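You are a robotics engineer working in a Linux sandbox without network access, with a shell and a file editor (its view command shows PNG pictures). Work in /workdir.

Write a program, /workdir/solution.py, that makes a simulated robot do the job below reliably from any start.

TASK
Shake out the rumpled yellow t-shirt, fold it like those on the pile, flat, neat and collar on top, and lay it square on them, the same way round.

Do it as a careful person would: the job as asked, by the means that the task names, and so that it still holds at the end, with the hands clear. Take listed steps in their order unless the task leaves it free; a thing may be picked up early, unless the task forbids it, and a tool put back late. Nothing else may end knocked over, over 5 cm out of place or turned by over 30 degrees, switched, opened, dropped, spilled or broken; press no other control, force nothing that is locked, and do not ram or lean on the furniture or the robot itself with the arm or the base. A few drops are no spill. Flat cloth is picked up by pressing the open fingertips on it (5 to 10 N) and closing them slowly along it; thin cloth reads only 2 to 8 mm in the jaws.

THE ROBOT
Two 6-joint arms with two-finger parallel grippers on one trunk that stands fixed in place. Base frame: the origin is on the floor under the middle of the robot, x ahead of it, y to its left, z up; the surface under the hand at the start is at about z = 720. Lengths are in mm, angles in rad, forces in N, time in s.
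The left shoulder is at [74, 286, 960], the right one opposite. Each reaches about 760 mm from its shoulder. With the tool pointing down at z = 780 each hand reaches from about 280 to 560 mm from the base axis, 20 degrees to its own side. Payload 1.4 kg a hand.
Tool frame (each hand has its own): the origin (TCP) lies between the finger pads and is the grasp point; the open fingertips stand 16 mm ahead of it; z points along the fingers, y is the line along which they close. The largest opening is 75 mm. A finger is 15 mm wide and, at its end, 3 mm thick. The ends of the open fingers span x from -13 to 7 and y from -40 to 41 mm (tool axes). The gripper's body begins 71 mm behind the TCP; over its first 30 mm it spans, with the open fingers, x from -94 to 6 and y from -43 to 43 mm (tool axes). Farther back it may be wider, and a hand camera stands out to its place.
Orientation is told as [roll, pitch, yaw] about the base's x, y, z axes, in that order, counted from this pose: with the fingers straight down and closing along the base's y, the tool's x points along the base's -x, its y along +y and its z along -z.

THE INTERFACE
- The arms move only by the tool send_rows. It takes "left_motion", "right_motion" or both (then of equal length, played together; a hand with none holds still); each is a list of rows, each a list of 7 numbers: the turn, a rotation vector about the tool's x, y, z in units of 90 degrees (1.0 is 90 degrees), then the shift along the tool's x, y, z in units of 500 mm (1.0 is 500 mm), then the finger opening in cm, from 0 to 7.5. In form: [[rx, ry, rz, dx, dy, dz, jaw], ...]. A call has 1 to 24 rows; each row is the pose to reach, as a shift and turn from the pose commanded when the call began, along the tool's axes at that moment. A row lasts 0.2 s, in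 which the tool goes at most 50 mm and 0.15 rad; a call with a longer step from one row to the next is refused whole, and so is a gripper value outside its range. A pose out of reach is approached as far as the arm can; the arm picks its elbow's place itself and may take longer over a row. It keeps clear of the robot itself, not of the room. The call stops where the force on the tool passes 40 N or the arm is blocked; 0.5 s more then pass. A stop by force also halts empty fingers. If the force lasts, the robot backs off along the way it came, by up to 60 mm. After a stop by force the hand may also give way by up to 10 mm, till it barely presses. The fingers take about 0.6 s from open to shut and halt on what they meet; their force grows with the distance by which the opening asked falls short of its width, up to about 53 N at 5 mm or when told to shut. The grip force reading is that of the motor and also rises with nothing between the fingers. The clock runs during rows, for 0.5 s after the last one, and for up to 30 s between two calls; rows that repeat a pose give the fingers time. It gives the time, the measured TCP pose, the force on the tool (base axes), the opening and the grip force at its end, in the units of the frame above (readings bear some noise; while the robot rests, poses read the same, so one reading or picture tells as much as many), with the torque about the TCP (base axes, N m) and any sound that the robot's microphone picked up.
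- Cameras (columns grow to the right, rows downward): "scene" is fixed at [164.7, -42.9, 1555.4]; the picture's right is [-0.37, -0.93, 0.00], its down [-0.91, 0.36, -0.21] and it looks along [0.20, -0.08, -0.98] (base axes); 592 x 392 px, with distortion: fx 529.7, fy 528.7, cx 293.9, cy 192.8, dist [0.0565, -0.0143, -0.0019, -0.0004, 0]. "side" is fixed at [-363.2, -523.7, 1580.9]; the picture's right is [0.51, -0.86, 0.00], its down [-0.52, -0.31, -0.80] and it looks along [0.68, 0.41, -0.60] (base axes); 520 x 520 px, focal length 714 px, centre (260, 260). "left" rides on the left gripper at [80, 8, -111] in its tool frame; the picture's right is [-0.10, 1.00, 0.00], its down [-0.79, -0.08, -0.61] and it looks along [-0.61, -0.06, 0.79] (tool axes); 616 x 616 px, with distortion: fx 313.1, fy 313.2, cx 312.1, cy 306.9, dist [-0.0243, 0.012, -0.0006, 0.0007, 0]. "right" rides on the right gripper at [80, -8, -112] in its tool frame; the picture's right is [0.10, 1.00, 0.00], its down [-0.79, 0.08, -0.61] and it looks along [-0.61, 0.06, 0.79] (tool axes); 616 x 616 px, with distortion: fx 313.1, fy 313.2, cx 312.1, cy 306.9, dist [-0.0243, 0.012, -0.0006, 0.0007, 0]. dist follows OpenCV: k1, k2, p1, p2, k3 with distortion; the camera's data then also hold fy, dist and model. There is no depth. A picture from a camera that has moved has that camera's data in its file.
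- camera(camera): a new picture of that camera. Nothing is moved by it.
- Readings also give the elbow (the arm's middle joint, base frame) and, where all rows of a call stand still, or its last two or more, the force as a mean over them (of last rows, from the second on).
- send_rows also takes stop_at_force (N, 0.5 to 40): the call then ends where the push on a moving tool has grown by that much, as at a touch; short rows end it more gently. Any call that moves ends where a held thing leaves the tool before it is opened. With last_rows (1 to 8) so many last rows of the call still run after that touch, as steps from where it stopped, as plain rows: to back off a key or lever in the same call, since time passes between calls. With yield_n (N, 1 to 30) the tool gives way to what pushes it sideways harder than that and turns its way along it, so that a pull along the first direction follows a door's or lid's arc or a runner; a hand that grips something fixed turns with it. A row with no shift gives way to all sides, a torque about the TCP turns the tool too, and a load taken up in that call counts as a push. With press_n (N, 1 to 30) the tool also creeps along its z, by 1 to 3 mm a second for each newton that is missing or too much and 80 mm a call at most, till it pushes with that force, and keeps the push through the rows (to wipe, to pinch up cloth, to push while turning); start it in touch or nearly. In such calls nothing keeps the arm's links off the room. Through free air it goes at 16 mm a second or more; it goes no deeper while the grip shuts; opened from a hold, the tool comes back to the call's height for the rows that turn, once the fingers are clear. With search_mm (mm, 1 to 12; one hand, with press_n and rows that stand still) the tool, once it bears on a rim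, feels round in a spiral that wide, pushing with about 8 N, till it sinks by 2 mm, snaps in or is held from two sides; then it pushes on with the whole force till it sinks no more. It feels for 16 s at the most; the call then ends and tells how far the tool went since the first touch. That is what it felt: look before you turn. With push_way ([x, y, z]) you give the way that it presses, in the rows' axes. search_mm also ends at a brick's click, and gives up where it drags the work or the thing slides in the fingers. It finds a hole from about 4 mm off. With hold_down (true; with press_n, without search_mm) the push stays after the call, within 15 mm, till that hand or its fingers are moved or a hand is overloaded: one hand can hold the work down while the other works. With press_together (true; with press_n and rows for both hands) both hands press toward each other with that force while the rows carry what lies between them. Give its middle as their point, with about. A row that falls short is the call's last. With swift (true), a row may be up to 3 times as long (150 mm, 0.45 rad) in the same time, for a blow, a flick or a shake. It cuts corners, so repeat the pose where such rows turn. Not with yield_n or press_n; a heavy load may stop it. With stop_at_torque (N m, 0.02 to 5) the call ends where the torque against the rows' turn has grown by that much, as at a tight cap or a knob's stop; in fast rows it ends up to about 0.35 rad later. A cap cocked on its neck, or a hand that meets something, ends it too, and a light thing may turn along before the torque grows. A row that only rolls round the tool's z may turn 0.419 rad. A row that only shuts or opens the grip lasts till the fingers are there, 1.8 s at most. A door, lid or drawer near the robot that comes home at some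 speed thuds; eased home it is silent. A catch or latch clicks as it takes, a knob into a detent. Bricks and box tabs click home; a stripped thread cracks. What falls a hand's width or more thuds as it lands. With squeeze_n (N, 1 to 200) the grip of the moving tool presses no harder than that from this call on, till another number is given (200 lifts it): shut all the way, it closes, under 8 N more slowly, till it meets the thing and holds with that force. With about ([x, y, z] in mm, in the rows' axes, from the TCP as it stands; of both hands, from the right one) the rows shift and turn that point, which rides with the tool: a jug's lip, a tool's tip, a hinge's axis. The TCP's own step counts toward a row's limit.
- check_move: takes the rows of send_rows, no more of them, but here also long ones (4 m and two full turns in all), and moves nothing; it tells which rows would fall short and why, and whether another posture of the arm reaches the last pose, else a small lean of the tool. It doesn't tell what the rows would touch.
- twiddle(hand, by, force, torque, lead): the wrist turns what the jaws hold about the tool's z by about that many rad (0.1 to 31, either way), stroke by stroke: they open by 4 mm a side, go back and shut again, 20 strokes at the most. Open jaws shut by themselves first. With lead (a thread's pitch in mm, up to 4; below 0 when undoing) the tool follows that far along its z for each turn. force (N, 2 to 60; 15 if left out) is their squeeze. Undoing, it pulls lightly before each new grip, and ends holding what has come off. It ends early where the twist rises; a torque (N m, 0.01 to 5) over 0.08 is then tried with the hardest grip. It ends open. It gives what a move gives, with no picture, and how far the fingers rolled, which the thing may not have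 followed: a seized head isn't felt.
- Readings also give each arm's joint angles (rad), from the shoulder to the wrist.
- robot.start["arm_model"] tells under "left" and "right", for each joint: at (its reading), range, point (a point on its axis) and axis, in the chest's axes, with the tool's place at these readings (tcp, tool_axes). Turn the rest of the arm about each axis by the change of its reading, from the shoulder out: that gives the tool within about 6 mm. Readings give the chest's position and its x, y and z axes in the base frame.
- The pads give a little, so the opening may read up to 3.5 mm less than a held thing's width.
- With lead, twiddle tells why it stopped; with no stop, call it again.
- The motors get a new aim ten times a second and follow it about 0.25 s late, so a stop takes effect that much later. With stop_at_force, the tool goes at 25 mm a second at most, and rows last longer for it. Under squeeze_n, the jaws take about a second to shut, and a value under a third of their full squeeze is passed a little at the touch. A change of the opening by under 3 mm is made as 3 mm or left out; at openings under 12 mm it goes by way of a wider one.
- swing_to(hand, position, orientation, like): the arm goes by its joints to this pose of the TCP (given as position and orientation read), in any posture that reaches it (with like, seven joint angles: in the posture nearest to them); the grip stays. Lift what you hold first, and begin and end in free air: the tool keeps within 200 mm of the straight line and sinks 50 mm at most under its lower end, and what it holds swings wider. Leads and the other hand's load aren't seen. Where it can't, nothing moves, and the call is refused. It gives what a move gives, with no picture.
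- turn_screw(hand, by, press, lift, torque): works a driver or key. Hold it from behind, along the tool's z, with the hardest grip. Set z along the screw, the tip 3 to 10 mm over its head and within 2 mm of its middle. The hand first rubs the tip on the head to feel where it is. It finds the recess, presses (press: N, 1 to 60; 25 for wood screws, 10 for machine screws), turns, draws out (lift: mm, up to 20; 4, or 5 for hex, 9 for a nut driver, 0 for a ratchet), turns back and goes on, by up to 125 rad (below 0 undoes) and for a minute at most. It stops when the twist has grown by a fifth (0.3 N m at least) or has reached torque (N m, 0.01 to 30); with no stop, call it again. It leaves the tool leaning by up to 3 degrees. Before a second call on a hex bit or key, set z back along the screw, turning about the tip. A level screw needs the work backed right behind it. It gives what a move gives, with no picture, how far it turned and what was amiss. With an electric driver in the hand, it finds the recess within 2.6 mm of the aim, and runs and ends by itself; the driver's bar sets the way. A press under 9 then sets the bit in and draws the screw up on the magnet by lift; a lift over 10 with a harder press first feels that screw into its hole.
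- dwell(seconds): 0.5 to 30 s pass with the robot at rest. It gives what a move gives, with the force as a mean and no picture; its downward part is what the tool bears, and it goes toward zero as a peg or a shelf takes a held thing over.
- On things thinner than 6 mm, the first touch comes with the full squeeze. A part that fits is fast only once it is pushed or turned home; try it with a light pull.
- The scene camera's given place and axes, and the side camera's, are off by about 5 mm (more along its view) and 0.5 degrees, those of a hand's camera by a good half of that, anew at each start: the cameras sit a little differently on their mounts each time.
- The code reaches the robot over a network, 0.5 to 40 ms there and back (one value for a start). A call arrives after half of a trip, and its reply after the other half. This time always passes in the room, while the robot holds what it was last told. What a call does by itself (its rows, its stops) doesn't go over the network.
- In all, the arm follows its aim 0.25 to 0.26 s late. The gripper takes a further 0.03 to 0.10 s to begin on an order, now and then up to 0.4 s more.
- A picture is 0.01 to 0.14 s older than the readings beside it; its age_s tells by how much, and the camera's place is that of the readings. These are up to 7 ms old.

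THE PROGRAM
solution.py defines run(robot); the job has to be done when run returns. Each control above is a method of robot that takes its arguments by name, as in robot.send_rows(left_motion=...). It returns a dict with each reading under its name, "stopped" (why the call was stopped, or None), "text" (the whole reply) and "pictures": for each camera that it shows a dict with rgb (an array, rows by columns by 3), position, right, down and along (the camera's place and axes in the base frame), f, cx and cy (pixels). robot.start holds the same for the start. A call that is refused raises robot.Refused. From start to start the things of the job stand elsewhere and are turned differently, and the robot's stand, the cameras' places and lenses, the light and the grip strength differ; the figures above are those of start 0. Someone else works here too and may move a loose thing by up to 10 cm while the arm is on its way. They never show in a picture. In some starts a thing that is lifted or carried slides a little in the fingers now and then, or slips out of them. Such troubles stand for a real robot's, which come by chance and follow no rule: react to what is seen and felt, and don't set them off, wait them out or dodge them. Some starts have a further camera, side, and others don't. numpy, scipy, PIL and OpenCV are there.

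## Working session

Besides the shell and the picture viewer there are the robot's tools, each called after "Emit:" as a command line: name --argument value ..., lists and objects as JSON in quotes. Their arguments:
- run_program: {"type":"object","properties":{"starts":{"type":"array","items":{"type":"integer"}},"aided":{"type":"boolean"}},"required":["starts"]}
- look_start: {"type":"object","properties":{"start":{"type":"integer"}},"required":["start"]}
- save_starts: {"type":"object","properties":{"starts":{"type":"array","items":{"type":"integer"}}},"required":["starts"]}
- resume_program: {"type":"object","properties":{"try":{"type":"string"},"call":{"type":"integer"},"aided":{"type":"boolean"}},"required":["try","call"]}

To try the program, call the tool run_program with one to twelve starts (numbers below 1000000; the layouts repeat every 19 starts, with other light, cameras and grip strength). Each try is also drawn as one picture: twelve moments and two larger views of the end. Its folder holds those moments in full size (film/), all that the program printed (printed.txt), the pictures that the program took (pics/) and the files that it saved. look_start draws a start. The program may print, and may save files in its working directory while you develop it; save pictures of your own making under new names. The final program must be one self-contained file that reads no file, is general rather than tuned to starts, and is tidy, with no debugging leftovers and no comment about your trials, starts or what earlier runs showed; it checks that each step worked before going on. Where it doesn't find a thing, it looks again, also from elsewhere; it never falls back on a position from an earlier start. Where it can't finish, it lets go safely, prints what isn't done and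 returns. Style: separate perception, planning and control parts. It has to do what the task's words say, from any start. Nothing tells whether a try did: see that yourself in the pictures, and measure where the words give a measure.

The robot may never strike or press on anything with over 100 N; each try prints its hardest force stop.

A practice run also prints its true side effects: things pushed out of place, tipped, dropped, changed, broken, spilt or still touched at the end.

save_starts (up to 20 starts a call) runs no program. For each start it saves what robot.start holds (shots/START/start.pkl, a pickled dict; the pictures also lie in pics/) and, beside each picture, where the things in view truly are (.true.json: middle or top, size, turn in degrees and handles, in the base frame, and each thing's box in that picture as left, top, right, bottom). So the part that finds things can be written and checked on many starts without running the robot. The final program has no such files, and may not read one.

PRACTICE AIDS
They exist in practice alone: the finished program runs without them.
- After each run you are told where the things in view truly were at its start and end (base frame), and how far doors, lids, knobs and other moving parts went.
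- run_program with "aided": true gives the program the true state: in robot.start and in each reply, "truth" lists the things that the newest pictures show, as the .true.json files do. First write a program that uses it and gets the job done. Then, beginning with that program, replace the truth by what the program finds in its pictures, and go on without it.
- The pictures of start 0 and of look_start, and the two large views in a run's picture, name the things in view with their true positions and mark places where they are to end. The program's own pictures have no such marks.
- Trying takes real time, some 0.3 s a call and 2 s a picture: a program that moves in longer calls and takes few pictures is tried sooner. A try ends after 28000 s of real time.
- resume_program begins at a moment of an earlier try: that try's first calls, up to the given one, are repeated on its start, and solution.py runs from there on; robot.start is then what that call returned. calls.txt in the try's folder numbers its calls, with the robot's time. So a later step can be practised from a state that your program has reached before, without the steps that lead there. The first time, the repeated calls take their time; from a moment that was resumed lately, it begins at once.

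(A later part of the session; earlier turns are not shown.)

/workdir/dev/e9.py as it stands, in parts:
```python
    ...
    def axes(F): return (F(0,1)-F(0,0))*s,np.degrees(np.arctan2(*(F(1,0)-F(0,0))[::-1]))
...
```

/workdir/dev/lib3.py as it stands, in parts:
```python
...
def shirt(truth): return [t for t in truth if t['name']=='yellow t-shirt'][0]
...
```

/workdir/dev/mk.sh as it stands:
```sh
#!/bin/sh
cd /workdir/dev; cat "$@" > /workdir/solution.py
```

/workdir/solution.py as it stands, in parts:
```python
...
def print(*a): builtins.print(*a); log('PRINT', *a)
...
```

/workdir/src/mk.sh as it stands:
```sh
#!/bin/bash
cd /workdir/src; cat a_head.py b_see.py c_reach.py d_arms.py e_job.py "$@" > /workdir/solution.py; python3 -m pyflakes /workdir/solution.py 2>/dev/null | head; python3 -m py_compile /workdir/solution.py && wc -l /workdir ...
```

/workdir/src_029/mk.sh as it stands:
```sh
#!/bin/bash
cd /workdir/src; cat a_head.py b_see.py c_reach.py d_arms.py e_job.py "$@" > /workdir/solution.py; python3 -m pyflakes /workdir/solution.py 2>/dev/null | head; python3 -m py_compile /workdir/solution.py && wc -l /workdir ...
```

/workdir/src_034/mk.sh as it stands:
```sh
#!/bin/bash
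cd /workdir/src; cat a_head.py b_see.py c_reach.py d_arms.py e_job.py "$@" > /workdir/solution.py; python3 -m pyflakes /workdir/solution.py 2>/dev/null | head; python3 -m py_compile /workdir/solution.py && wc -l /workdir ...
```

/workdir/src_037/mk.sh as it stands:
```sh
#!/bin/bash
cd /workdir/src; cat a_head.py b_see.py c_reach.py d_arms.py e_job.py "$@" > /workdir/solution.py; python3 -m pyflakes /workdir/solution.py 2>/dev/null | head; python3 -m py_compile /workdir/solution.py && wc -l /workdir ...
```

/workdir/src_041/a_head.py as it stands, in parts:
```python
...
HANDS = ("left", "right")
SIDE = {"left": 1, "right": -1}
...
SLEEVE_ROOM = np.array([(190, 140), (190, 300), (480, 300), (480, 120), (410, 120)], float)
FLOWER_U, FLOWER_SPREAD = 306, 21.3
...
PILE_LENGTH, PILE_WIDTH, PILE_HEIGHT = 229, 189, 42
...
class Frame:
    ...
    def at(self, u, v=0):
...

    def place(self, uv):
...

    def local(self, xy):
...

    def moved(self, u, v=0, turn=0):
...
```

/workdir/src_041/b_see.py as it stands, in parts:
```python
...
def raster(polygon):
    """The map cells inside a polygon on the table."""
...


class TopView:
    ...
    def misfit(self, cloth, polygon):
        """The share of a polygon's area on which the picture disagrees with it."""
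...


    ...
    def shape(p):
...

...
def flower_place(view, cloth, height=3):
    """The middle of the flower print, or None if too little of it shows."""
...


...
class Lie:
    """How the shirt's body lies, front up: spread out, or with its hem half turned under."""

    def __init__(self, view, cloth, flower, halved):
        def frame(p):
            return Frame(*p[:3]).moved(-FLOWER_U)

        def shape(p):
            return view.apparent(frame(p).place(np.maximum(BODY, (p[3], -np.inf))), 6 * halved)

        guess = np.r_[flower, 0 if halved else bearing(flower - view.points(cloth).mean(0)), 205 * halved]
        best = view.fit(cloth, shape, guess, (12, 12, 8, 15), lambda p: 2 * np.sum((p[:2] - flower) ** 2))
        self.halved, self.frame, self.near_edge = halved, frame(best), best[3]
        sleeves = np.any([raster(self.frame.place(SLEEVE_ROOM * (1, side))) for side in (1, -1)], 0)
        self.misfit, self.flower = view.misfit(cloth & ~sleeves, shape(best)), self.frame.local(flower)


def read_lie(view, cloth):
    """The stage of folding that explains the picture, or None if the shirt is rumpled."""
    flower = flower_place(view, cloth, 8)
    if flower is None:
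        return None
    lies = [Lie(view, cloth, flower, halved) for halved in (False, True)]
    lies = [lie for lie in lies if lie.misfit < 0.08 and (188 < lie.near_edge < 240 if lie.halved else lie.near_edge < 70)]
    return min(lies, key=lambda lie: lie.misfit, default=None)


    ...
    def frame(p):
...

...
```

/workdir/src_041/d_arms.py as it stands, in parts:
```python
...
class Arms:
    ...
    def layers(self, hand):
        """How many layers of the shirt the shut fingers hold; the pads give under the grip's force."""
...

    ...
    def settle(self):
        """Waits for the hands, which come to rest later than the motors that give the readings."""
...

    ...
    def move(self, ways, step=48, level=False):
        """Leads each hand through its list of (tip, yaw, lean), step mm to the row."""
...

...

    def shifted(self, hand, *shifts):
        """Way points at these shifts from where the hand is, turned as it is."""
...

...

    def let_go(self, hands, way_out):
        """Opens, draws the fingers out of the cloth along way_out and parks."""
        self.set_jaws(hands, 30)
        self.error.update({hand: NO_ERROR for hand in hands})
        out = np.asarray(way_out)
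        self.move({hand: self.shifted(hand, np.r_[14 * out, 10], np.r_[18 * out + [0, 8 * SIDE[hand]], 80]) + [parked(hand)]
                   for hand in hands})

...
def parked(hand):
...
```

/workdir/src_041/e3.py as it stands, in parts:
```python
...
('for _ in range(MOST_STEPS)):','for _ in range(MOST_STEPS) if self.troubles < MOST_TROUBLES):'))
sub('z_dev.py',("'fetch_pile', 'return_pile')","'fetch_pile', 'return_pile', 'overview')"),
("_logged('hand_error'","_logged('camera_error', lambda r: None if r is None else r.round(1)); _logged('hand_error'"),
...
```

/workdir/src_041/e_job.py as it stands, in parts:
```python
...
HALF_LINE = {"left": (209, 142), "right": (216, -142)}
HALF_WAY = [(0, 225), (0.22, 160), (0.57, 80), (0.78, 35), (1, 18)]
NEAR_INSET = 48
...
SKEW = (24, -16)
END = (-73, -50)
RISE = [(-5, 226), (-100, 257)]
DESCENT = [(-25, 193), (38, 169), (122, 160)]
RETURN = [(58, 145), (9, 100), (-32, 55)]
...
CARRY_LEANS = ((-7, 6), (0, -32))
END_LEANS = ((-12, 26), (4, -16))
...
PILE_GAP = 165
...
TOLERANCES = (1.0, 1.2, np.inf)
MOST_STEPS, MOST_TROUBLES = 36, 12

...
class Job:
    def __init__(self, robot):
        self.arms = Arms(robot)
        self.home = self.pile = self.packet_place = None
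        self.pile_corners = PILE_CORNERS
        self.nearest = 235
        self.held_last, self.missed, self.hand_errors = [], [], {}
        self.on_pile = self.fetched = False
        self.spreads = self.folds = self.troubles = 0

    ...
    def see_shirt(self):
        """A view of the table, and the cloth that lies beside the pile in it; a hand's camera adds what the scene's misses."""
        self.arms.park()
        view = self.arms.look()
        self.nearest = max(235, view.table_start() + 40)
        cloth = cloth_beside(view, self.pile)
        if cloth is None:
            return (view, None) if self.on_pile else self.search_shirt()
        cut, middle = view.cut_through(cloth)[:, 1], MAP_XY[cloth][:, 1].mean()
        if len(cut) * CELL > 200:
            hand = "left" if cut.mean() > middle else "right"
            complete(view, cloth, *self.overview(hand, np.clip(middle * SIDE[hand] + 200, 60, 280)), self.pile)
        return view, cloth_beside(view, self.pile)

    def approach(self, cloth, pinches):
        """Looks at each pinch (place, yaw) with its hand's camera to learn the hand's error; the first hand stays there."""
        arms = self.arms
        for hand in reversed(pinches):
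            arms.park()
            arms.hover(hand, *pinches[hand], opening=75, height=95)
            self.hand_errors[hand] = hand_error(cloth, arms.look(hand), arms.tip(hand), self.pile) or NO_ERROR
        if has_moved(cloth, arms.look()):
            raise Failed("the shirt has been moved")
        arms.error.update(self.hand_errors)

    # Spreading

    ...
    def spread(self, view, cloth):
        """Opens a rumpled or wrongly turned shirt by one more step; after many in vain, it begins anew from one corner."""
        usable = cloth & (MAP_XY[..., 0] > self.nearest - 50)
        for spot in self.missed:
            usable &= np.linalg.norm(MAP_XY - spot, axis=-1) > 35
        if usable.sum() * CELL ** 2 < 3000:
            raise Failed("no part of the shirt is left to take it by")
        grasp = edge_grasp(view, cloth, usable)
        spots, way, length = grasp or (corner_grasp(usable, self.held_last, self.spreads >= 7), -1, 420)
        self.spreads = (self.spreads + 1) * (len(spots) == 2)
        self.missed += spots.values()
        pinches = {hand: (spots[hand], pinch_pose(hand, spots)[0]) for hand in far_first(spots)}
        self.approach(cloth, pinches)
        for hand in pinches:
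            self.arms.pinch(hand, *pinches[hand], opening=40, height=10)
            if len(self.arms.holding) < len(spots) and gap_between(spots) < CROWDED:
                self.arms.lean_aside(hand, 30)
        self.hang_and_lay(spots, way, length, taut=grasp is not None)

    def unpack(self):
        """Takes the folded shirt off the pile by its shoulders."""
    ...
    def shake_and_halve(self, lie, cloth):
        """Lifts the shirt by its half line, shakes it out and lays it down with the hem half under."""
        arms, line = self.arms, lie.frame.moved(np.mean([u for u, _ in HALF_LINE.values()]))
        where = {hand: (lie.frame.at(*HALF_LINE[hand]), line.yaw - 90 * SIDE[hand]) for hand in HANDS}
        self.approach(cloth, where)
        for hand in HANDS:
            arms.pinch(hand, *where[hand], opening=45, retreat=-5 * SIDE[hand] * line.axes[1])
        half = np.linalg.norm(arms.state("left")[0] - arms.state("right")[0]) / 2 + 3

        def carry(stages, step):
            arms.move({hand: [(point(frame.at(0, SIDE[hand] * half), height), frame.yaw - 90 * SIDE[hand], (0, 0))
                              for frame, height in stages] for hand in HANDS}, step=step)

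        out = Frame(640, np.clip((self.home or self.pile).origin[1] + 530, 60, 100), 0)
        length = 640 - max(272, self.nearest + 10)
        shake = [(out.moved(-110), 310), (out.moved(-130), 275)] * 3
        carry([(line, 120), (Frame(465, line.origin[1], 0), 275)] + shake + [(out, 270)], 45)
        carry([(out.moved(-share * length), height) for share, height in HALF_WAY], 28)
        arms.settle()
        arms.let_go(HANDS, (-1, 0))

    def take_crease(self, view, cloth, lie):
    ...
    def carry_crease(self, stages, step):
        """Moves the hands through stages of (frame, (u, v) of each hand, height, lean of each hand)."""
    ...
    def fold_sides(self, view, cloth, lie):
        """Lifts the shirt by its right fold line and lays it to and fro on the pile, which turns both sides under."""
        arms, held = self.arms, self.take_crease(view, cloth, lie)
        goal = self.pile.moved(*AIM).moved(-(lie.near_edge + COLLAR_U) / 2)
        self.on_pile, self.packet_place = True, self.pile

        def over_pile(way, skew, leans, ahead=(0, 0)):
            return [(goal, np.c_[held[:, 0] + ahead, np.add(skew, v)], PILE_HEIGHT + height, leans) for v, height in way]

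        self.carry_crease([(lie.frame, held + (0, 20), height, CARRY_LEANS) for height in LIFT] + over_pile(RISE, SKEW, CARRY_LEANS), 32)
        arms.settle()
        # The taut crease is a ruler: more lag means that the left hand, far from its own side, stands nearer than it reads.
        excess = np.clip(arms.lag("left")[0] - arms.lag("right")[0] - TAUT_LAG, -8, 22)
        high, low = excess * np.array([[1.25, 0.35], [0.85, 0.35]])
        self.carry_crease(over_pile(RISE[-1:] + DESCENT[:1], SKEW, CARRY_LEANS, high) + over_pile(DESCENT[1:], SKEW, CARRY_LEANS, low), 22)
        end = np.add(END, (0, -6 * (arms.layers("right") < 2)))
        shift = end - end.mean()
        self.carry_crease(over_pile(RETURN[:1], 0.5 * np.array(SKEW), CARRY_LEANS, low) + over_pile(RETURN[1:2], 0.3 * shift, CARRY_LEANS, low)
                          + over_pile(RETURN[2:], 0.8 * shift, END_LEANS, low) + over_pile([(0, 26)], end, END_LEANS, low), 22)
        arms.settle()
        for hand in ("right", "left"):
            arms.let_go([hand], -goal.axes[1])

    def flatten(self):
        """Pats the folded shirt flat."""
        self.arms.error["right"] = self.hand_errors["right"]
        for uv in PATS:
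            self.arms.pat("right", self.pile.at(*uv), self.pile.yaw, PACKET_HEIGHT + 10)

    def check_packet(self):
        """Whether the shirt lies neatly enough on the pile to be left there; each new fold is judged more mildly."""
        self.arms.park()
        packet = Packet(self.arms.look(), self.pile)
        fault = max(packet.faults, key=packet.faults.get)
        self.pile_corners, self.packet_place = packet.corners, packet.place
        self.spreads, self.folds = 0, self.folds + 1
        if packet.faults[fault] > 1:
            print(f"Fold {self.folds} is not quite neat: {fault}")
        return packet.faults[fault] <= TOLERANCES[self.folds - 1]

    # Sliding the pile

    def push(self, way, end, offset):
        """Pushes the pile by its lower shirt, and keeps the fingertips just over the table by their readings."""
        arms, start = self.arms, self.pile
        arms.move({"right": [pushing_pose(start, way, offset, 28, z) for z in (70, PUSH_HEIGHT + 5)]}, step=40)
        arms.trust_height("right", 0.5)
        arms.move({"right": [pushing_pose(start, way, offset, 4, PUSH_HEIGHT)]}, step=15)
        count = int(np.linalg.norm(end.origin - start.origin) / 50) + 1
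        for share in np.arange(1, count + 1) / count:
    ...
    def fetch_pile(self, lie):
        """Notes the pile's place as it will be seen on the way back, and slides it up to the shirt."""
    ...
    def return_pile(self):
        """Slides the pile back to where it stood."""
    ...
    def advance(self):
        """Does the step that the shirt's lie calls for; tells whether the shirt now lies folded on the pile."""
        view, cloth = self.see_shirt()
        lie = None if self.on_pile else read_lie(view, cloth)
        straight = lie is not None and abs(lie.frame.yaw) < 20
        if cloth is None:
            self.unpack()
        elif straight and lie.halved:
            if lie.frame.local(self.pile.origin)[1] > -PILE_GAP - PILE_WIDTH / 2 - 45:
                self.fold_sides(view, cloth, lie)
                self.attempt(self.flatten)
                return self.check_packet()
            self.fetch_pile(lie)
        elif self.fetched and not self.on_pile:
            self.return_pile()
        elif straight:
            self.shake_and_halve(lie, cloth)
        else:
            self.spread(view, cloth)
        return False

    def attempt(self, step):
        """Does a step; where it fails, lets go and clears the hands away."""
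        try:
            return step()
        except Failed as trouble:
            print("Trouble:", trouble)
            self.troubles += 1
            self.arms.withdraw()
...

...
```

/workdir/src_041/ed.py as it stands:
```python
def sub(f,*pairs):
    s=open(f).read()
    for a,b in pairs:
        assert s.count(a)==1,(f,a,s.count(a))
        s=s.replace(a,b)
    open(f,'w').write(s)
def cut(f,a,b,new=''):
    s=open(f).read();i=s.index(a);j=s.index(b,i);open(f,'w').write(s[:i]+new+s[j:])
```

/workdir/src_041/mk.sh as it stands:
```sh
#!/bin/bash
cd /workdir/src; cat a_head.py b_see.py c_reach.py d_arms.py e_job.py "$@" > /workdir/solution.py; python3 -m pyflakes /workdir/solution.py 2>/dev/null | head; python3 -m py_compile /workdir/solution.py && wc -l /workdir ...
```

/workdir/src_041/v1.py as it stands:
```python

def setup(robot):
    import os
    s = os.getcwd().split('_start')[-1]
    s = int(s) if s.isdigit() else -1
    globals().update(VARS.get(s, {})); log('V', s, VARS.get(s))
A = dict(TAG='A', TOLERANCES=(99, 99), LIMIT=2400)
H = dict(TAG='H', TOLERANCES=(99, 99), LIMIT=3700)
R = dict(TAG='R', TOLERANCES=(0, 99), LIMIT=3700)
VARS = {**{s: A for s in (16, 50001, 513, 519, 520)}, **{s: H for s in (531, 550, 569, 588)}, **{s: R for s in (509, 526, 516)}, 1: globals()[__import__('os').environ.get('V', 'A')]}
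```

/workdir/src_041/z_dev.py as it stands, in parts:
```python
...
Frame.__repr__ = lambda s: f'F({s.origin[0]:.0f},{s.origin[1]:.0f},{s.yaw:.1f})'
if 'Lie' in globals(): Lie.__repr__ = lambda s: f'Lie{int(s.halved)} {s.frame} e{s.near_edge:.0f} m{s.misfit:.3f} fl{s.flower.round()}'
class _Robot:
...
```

```bash
cd /workdir/dev; python3 rg.py | cut -c1-250; cat fs.py; head -5 /tmp/fs.txt
```

```text
c 36 0.3 7.4
   ((5.5), [('eLlean', (-2.63), (0.0))])
   ((6.8), [('lagLx', (-1.19), (10.6))])
   ((7.0), [('sy', (-0.16), (91.5))])
   ((5.0), [('sy', (-0.11), (91.5)), ('eLlean', (-2.4), (0.0))])
   ((5.2), [('py', (-0.11), (-171.2)), ('eLlean', (-2.64), (0.0))])
   ((5.4), [('eLlean', (-2.59), (0.0)), ('wL', (-2.39), (6.2))])
   ((5.0), [('sy', (-0.11), (91.5)), ('eLlean', (-2.32), (0.0)), ('eRx', (-0.2), (-0.5))])
   ((5.1), [('sy', (-0.12), (91.5)), ('eLlean', (-2.26), (0.0)), ('eRlean', (0.5), (1.9))])
   ((5.1), [('sy', (-0.1), (91.5)), ('eLlean', (-2.41), (0.0)), ('wL', (-1.43), (6.2))])
L 36 94.9 4.3
   ((3.9), [('eRy', (-0.25), (6.1))])
   ((4.1), [('py', (-0.09), (-171.2))])
   ((4.1), [('sy', (-0.09), (91.5))])
   ((3.7), [('py', (-0.07), (-171.2)), ('eRy', (-0.2), (6.1))])
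   ((3.8), [('sy', (-0.07), (91.5)), ('eRy', (-0.2), (6.1))])
   ((3.9), [('eLyaw', (0.5), (0.1)), ('eRy', (-0.31), (6.1))])
   ((3.6), [('py', (-0.08), (-171.2)), ('eRy', (-0.27), (6.1)), ('lagLy', (-0.71), (1.1))])
   ((3.6), [('sy', (-0.09), (91.5)), ('eRy', (-0.28), (6.1)), ('lagLy', (-0.87), (1.1))])
   ((3.8), [('eLlean', (-1.11), (0.0)), ('eRy', (-0.33), (6.1)), ('lagLx', (0.78), (10.6))])

c [-0.22 -2.45 -0.11] sd 7.4 -> 4.7
flower [ 6.91 -1.63 -0.14] sd 7.8 -> 6.2
Rnear [9.71e+01 2.17e+00 3.00e-02] sd 7.9 -> 6.4
Rfar [95.89  2.55  0.16] sd 8.2 -> 4.6
Lnear [ 9.099e+01 -3.400e-01 -4.000e-02] sd 4.3 -> 4.1
Lfar [97.72 -0.97 -0.1 ] sd 5.6 -> 4.6
{'py': (-0.01), 'pyaw': (-0.25), 'sy': (0.19), 'syaw': (-0.25), 'flv': (-0.11), 'eLx': (-0.36), 'eLy': (-0.35), 'eLyaw': (0.23), 'eLlean': (1.0), 'eRx': (0.17), 'eRy': (0.3), 'eRyaw': (-0.33), 'eRlean': (-0.23), 'wL': (0.05), 'wR': (-0.11), 'lagLx': 
from pe import *
rows=[]
for r in sorted(sum((glob.glob('/workdir/runs/'+p+'_*') for p in sys.argv[1].split(',')),[])):
    L=open(r+'/log.txt').read().split('\n')
    i=next((i for i,l in enumerate(L) if l.startswith('>') and 'fold_sides' in l),None)
    j=next((j for j,l in enumerate(L) if l.startswith('PIC') and 'scene check_packet' in l),None)
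    if i is None or j is None or any('spread' in l for l in L[:j]): continue
    seg=L[i:j]; ce=[np.array(re.findall(r'-?[\d.]+',l.replace('np.float64','')),float) if '[' in l else np.zeros(6) for l in seg if 'hand_error' in l]
    sh,p=parse(L[j])[:2]; a=np.radians(p[1]+90);R=np.array([[np.cos(a),np.sin(a)],[-np.sin(a),np.cos(a)]]);f=lambda x:((np.array(x)[...,:2]-p[0][:2])@R.T)
    pile=Frame(*map(float,re.search(r'F\((.*?)\)',next(l for l in seg if 'refined' in l))[1].split(',')))
    n=sum(l.startswith('PIC') and l.split()[2]=='scene' for l in L[:j+1]); v=TopView(pic(sorted(glob.glob(r+'/pics/*_scene.png'))[n]))
    fl=flower_place(v,v.cloth,64); fl=pile.local(fl); pts=pile.local(v.points(opened(v.patch_near(pile.origin),3),50))
    e=[(-pts[abs(pts[:,0]-u)<12][:,1].min(),pts[abs(pts[:,0]-u)<12][:,1].max()) for u in (-70,50)]
    mv=[l for l in seg if ' mv ' in l]; w=re.findall(r' w([\d.]+) (\d+)',mv[0]); lag=[np.array(x.split(),float) for x in re.findall(r' d\[(.*?)\]',mv[0])]
    lie=re.search(r'F\(.*?,(.*?),(.*?)\) e(\d+).*fl\[(.*?)\]',L[i])
    r0=lambda a:str(np.round(a).astype(int).tolist()).replace(' ','')
    print(r.split('/')[-1].replace('_start',':'),'c%+3.0f fl%+3.0f'%(f(sh[0])[1],fl[1]),'R',r0([e[0][0],e[1][0]]),'L',r0([e[0][1],e[1][1]]),'py%.0f pyaw%+.0f'%(pile.origin[1],pile.yaw),'sy',lie[1],lie[2],'flv',lie[4].split()[1],'eL',r0(ce[0][[0,1,2,4]]),'eR',r0(ce[1][[0,1,2,4]]),'w',[float(a) for a,b in w],'lag',r0(lag[0][:2]),r0(lag[1][:2]))
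035:400 c -3 fl -2 R [97,103] L [90,93] py-156 pyaw-4 sy 111 -0.5 flv -7 eL [-11,13,1,1] eR [-7,13,-4,2] w [6.7, 5.4] lag [13,-2] [-12,9]
035:401 c +4 fl+18 R [99,87] L [88,98] py-176 pyaw-2 sy 72 1.2 flv -3 eL [-3,10,-1,1] eR [-21,1,-1,4] w [5.9, 4.1] lag [9,4] [-8,5]
035:403 c -3 fl+11 R [91,94] L [84,98] py-163 pyaw-2 sy 95 0.6 flv -6 eL [1,22,-2,-2] eR [1,15,-1,1] w [6.0, 4.6] lag [11,2] [-8,8]
035:405 c-13 fl-17 R [115,110] L [96,98] py-163 pyaw-3 sy 108 -0.7 flv -7 eL [-9,12,0,6] eR [6,16,-3,0] w [5.8, 4.8] lag [18,-2] [-19,13]
035:406 c -4 fl -2 R [91,101] L [90,93] py-163 pyaw-2 sy 109 -0.1 flv -7 eL [-16,-2,2,2] eR [0,15,-1,0] w [6.8, 4.6] lag [17,-2] [-16,16]
```

```bash
cd /workdir/runs; grep -n -B7 -A6 "FAILED fold_sides" 041_start531/log.txt | cut -c1-260
```

```text
153-[173] t=275 rose |r [434 19 731] y2 l[0 0] d[-2 1 -0] F[0 1 0] w4.6 52
154-[177] t=282 press |l [300 8 727] y2 l[-6 -0] d[1 -2 -1] F[-2 2 6] w51.7 0
155-[179] t=285 rose |l [298 9 735] y2 l[-6 -0] d[-0 -1 -0] F[1 -0 -0] w4.9 53
156-[180] t=290 mv |l [292 -222 1021] y1 l[-23 36] d[8 3 2] F[2 -4 2] w4.9 52 |r [429 -258 1021] y1 l[-10 -32] d[-7 4 2] F[-2 1 -2] w4.2 52
157-[182] t=294 mv |l [286 -7 925] y1 l[-7 6] d[9 -4 3] F[3 -2 0] w4.9 52 |r [423 -40 929] y1 l[0 -32] d[-9 0 7] F[-1 -0 -0] w4.2 52
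158-[183] t=297 mv |l [289 -215 793] y1 l[-8 26] d[8 7 5] F[-3 4 1] w4.9 52 |r [431 -193 797] y1 l[4 -16] d[-3 3 9] F[-1 -0 2] w4.2 52
159-! 186 right : row 2 (row 2: the arm would meet the other arm; short by 10.0 mm and 0.0 rad)
160:FAILED fold_sides the right hand did not get to its place
161-PRINT Trouble: the right hand did not get to its place
162-! 187 left : row 1 (row 1: the arm would meet the other arm; short by 24.0 mm and 0.017 rad)
163-> 194 see_shirt real 2746
164-PIC 195 scene see_shirt [[360,-159,776],801,[[442,-122,783],[397,-187,782],[360,-132,773],[454,-148,763]],[480,-132,780]] [[365,-157,751],-88] [[366,-156,730],-88]
165-> 195 unpack real 2747
166-[199] t=316 press |r [457 -224 764] y0 l[0 0] d[3 -3 -18] F[-1 -1 6] w30.0 0
```

```bash
cd /workdir/src; cat > e7.py <<'EOF'
from ed import *
sub('b_see.py',
('''    """How the shirt's body lies, front up: spread out, or with its hem half turned under."""
''','''    """How the shirt's body lies, front up: spread out, or with its hem half turned under.

    Where rumples shorten the outline, the flower tells better how far along the shirt a place is.
    """
'''),
('''        self.halved, self.frame, self.near_edge = halved, frame(best), best[3]
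        sleeves = np.any([raster(self.frame.place(SLEEVE_ROOM * (1, side))) for side in (1, -1)], 0)
        self.misfit, self.flower = view.misfit(cloth & ~sleeves, shape(best)), self.frame.local(flower)
''','''        sleeves = np.any([raster(frame(best).place(SLEEVE_ROOM * (1, side))) for side in (1, -1)], 0)
        slip = frame(best).local(flower)[0] - FLOWER_U
        slip -= np.clip(slip, -4, 4)
        self.halved, self.frame, self.near_edge = halved, frame(best).moved(slip), best[3] - slip
        self.misfit = view.misfit(cloth & ~sleeves, shape(best))
'''),
('''def read_lie(view, cloth):
    """The stage of folding that explains the picture, or None if the shirt is rumpled."""
    flower = flower_place(view, cloth, 8)
    if flower is None:
        return None
    lies = [Lie(view, cloth, flower, halved) for halved in (False, True)]
    lies = [lie for lie in lies if lie.misfit < 0.08 and (188 < lie.near_edge < 240 if lie.halved else lie.near_edge < 70)]
    return min(lies, key=lambda lie: lie.misfit, default=None)
''','''def read_lie(view, cloth, halved, tolerance):
    """How the shirt lies, if it is straight, smooth within the tolerance, and halved or open as expected; else None."""
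    flower = flower_place(view, cloth, 8)
    if flower is None:
        return None
    lie = Lie(view, cloth, flower, halved)
    long_enough = 190 < lie.near_edge < 240 if halved else lie.near_edge < 65
    return lie if long_enough and lie.misfit < tolerance and abs(lie.frame.yaw) < 20 else None
'''))
sub('d_arms.py',
('''    def let_go(self, hands, way_out):
        """Opens, draws the fingers out of the cloth along way_out and parks."""''',
'''    def let_go(self, hands, way_out, berth=(0, 0)):
        """Opens, draws the fingers out of the cloth along way_out, rises while shifting by berth, and parks."""'''),
('''        self.move({hand: self.shifted(hand, np.r_[14 * out, 10], np.r_[18 * out + [0, 8 * SIDE[hand]], 80]) + [parked(hand)]
                   for hand in hands})''','''        self.move({hand: self.shifted(hand, np.r_[14 * out, 10], np.r_[18 * out + (0, 8 * SIDE[hand]) + berth, 80]) + [parked(hand)]
                   for hand in hands})'''))
sub('e_job.py',
('''HALF_WAY = [''','''SLACK = 10
HALF_WAY = ['''),
('''        self.on_pile = self.fetched = False
''','''        self.halved = self.on_pile = self.checked = self.fetched = False
'''),
('''        self.missed += spots.values()
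''','''        self.halved = False
        self.missed += spots.values()
'''),
('''        arms, line = self.arms, lie.frame.moved(np.mean([u for u, _ in HALF_LINE.values()]))
        where = {hand: (lie.frame.at(*HALF_LINE[hand]), line.yaw - 90 * SIDE[hand]) for hand in HANDS}
''','''        arms, shirt = self.arms, lie.frame.moved(SLACK * (lie.misfit > 0.015))
        line = shirt.moved(np.mean([u for u, _ in HALF_LINE.values()]))
        where = {hand: (shirt.at(*HALF_LINE[hand]), line.yaw - 90 * SIDE[hand]) for hand in HANDS}
'''),
('''        arms.let_go(HANDS, (-1, 0))
''','''        self.halved = True
        arms.let_go(HANDS, (-1, 0))
'''),
('''        self.on_pile, self.packet_place = True, self.pile

''','''        self.halved, self.on_pile, self.checked = False, True, False
        # The crease comes down further right where the left hand leans to the left or the shirt lay far from the pile.
        drift = np.clip(2 * self.hand_errors["left"][2][1] + 0.1 * (lie.frame.origin[1] - 91), -9, 10)

'''),
('''        self.carry_crease(over_pile(RISE[-1:] + DESCENT[:1], SKEW, CARRY_LEANS, high) + over_pile(DESCENT[1:], SKEW, CARRY_LEANS, low), 22)
        end = np.add(END, (0, -6 * (arms.layers("right") < 2)))
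        shift = end - end.mean()
        self.carry_crease(over_pile(RETURN[:1], 0.5 * np.array(SKEW), CARRY_LEANS, low) + over_pile(RETURN[1:2], 0.3 * shift, CARRY_LEANS, low)
                          + over_pile(RETURN[2:], 0.8 * shift, END_LEANS, low) + over_pile([(0, 26)], end, END_LEANS, low), 22)
        arms.settle()
        for hand in ("right", "left"):
            arms.let_go([hand], -goal.axes[1])
''','''        skew = np.add(SKEW, 0.4 * drift)
        self.carry_crease(over_pile(RISE[-1:] + DESCENT[:1], skew, CARRY_LEANS, high) + over_pile(DESCENT[1:], skew, CARRY_LEANS, low), 22)
        end = np.add(END, (0, -6 * (arms.layers("right") < 2)))
        shift = end - end.mean() + drift
        self.carry_crease(over_pile(RETURN[:1], 0.5 * skew, CARRY_LEANS, low) + over_pile(RETURN[1:2], 0.3 * shift, CARRY_LEANS, low)
                          + over_pile(RETURN[2:], 0.8 * shift, END_LEANS, low) + over_pile([(0, 26)], end + drift, END_LEANS, low), 22)
        arms.settle()
        arms.let_go(["right"], -goal.axes[1], berth=(25, -15))
        arms.let_go(["left"], -goal.axes[1])
'''),
('''        self.spreads, self.folds = 0, self.folds + 1
''','''        self.spreads, self.folds, self.checked = 0, self.folds + 1, True
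'''))
cut('e_job.py','        lie = None if self.on_pile else read_lie','    def attempt(','''        if cloth is None:
            if not self.checked:
                return self.finish()
            self.unpack()
            return False
        lie = None if self.on_pile else read_lie(view, cloth, self.halved, 0.15 if self.halved and self.fetched else 0.08)
        if lie is not None and lie.halved:
            if lie.frame.local(self.pile.origin)[1] > -PILE_GAP - PILE_WIDTH / 2 - 45:
                self.fold_sides(view, cloth, lie)
                return self.finish()
            self.fetch_pile(lie)
        elif self.fetched and not self.on_pile:
            self.return_pile()
        elif lie is not None:
            self.shake_and_halve(lie, cloth)
        else:
            self.spread(view, cloth)
        return False

''')
sub('e_job.py',('''    # Sliding the pile
''','''    def finish(self):
        """Pats the folded shirt flat and tells whether it can be left so."""
        self.attempt(self.flatten)
        return self.check_packet()

    # Sliding the pile
'''),('''        """Pats the folded shirt flat."""
''','''        """Presses the folds down, one place after another."""
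'''))
sub('z_dev.py',(" fl{s.flower.round()}",""))
EOF
python3 e7.py; bash mk.sh z_dev.py v1.py; V=A python3 fake.py "((326,-96,-1),(471,-488,0))" 2>&1 | tail -5; grep -n "halved\|checked\|packet_place" e_job.py
```

```text
1262 /workdir/solution.py
Fold 1 is not quite neat: it bulges
F(444,-487,0.0) 180.59999999999985
128:        self.home = self.pile = self.packet_place = None
132:        self.halved = self.on_pile = self.checked = self.fetched = False
255:        self.halved = False
267:        arms, packet = self.arms, self.packet_place
297:        self.halved = True
320:        self.halved, self.on_pile, self.checked = False, True, False
353:        self.pile_corners, self.packet_place = packet.corners, packet.place
354:        self.spreads, self.folds, self.checked = 0, self.folds + 1, True
412:            if not self.checked:
416:        lie = None if self.on_pile else read_lie(view, cloth, self.halved, 0.15 if self.halved and self.fetched else 0.08)
417:        if lie is not None and lie.halved:
```

```bash
cd /workdir/runs; for d in 041_start550 041_start509 040_start474; do grep -E "^> .*(spread|unpack|halve|fold_sides|fetch|check_p|return)" $d/log.txt | awk '{printf "%s:%s ", substr($3,1,4), $NF}'; echo; done; cd ../src; bash mk.sh; cd ..; awk 'length>140' solution.py | wc -l; awk 'length>130' solution.py | wc -l;  awk 'length>120' solution.py | wc -l; python3 - <<'EOF'
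import re
s=open('/workdir/solution.py').read()
names=set(re.findall(r'\b[A-Z][A-Z_]{2,}\b',s))|set(re.findall(r'def (\w+)',s))|set(re.findall(r'self\.(\w+)',s))
print([n for n in names if len(re.findall(r'\b'+n+r'\b',s))<2])
EOF
nproc
```

```text
spre:9 spre:348 spre:859 spre:1405 spre:1982 spre:2399 spre:2616 spre:2906 spre:3367 shak:3646 
shak:9 fetc:769 fold:827 chec:2156 unpa:2159 retu:2568 spre:2602 spre:2870 spre:3383 spre:3665 
spre:9 spre:418 spre:746 spre:1130 spre:1532 spre:1696 spre:2060 spre:2388 shak:2792 spre:3029 spre:3281 spre:3515 
1159 /workdir/solution.py
0
12
43
['TCP', 'INTER_LINEAR']
2
```

```bash
cd /workdir/src; sed -i 's/^MOST_STEPS, MOST_TROUBLES = 36, 12/MOST_STEPS, MOST_TROUBLES = 22, 12/' e_job.py; grep -nE '.{121,}' a_head.py b_see.py c_reach.py d_arms.py e_job.py
```

```text
a_head.py:27:OUTLINE = np.array([(u, side * v) for side in (1, -1) for u, v in (HALF_BODY[:2] + [(247, 204), (338, 260)] + HALF_BODY[2:])[::side]])
b_see.py:137:    guess = np.r_[view.points(cloth, PILE_HEIGHT / 2).mean(0), 0] if expected is None else np.r_[expected.origin, expected.yaw]
b_see.py:190:    """The frame in which the open shirt's outline covers the cloth best, the misfit, and 1 if the front is up, else -1."""
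b_see.py:235:    """The folded shirt on the pile, whose frame is known from before. Each of its faults is under 1 if it lies neatly."""
b_see.py:258:    """How a hand truly stands against its readings, as a shift and a turn about its tip, or None if its view does not tell.
b_see.py:262:    gaps = CELL * ndimage.gaussian_filter(ndimage.distance_transform_edt(~cloth) - ndimage.distance_transform_edt(cloth) + cloth, 1)
b_see.py:263:    edge = view.cloth & ~ndimage.binary_erosion(view.cloth) & ndimage.binary_dilation(opened(view.table, 4), iterations=3)
b_see.py:298:    error = camera_error(cloth, TopView(picture), tip, clear_of(pile, 60) & ndimage.binary_erosion(scene.seen, iterations=10))
c_reach.py:83:        ends = {hand: (tip, yaw, feasible_lean(hand, tip, yaw, lean, level)) for hand, (tip, yaw, lean) in zip(ways, goals)}
c_reach.py:102:        steps = {hand: (p - starts[hand][0], turn_between(starts[hand][1], axes)) for hand, (p, axes) in zip(poses, goals)}
c_reach.py:103:        count = max(int(max(np.linalg.norm(shift) / 49.5, np.linalg.norm(turn) / 0.148) / pace) + 1 for shift, turn in steps.values())
d_arms.py:72:            self.reply = self.robot.send_rows(**{hand + "_motion": self.rows(hand, poses[hand]) for hand in poses}, **options)
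d_arms.py:87:        A stop in free air, after which no force is left, may come from the joints: the rest is then run once more slowly.
d_arms.py:96:                done = first + np.argmin(sum(np.linalg.norm([p - self.command[hand][0] for p, _ in part[hand]], axis=1) for hand in part))
d_arms.py:147:        """Presses the open fingertips on the cloth, closes them and lifts a little; each new try is further by retreat."""
d_arms.py:179:        self.move({hand: self.shifted(hand, np.r_[14 * out, 10], np.r_[18 * out + (0, 8 * SIDE[hand]) + berth, 80]) + [parked(hand)]
d_arms.py:187:            self.move({hand: self.shifted(hand, [0, 0, max(0, 840 - self.state(hand)[0][2])]) + [parked(hand)] for hand in away})
d_arms.py:195:                self.move({hand: self.shifted(hand, [np.clip(x, 330, 500) - x, 0, min(0, TABLE_Z + 110 - z)]) for hand in held}, step=35)
e_job.py:31:    """The yaw and lean for a hand's pinch, and how awkward they are; the pinches are later turned to lie across the robot."""
e_job.py:37:        possible = np.hypot(*lean) < 32 and pose_margin(hand, tip, attitude(yaw, lean)) >= 0 and abs(arm_margin(hand, tip, axes)[1]) < 1.9
e_job.py:98:    grasps = [(1.5 + again(spot) + strain({hand: spot}) - pointed, {hand: spot}) for spot, pointed in corners for hand in HANDS]
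e_job.py:122:    return point(pile.at(offset, -way * (PILE_WIDTH / 2 + gap)), height), pile.yaw - 93 * way, -way * PUSH_LEAN * pile.axes[1]
e_job.py:164:        """Measures the pile in the scene's view, against which the hands' errors are known, if that shows its flower."""
e_job.py:171:        """The picture that a hand takes from high over the table, this far to its own side, and where its tip then was."""
e_job.py:187:        """A view of the table, and the cloth that lies beside the pile in it; a hand's camera adds what the scene's misses."""
e_job.py:201:        """Looks at each pinch (place, yaw) with its hand's camera to learn the hand's error; the first hand stays there."""
e_job.py:216:            self.arms.move({hand: [(point((x, y + SIDE[hand] * half), HANG_HEIGHT), -30 * SIDE[hand], (0, 0))] for hand in HANDS})
e_job.py:223:        """Lifts what is pinched at the spots, shakes it and lays its length down moving ahead (way 1) or back (way -1)."""
e_job.py:227:        slant, toe_in, lean_out = 0.7 * (len(spots) == 1 and not self.fetched), 30 * (half > 120), 22 * (0 < half <= 120)
e_job.py:246:        """Opens a rumpled or wrongly turned shirt by one more step; after many in vain, it begins anew from one corner."""
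e_job.py:301:        """Pinches the right fold line, its near end with the left hand; returns the (u, v) that each hand is to hold."""
e_job.py:303:        near, far = shirt.at(lie.near_edge + NEAR_INSET, PINCH_V[0]), shirt.at(np.clip(2 * lie.near_edge - 18, 388, 410), PINCH_V[1])
e_job.py:308:        arms.pinch("left", near, shirt.yaw, -6 * shirt.axes[0], opening=52, height=8, retreat=7 * shirt.axes[0], layers=2)
e_job.py:313:        self.arms.move({hand: [(point(frame.place(uv[i]), height), frame.yaw, leans[i]) for frame, uv, height, leans in stages]
e_job.py:325:            return [(goal, np.c_[held[:, 0] + ahead, np.add(skew, v)], PILE_HEIGHT + height, leans) for v, height in way]
e_job.py:327:        self.carry_crease([(lie.frame, held + (0, 20), height, CARRY_LEANS) for height in LIFT] + over_pile(RISE, SKEW, CARRY_LEANS), 32)
e_job.py:329:        # The taut crease is a ruler: more lag means that the left hand, far from its own side, stands nearer than it reads.
e_job.py:333:        self.carry_crease(over_pile(RISE[-1:] + DESCENT[:1], skew, CARRY_LEANS, high) + over_pile(DESCENT[1:], skew, CARRY_LEANS, low), 22)
e_job.py:336:        self.carry_crease(over_pile(RETURN[:1], 0.5 * skew, CARRY_LEANS, low) + over_pile(RETURN[1:2], 0.3 * shift, CARRY_LEANS, low)
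e_job.py:337:                          + over_pile(RETURN[2:], 0.8 * shift, END_LEANS, low) + over_pile([(0, 26)], end + drift, END_LEANS, low), 22)
e_job.py:375:            self.pile = Frame(*(start.origin + share * (end.origin - start.origin)), start.yaw + share * (end.yaw - start.yaw))
e_job.py:397:        self.slide_pile(Frame(np.clip(self.home.origin[0], 375, 400), lie.frame.at(325, -PILE_GAP - PILE_WIDTH / 2)[1], 0))
e_job.py:416:        lie = None if self.on_pile else read_lie(view, cloth, self.halved, 0.15 if self.halved and self.fetched else 0.08)
```

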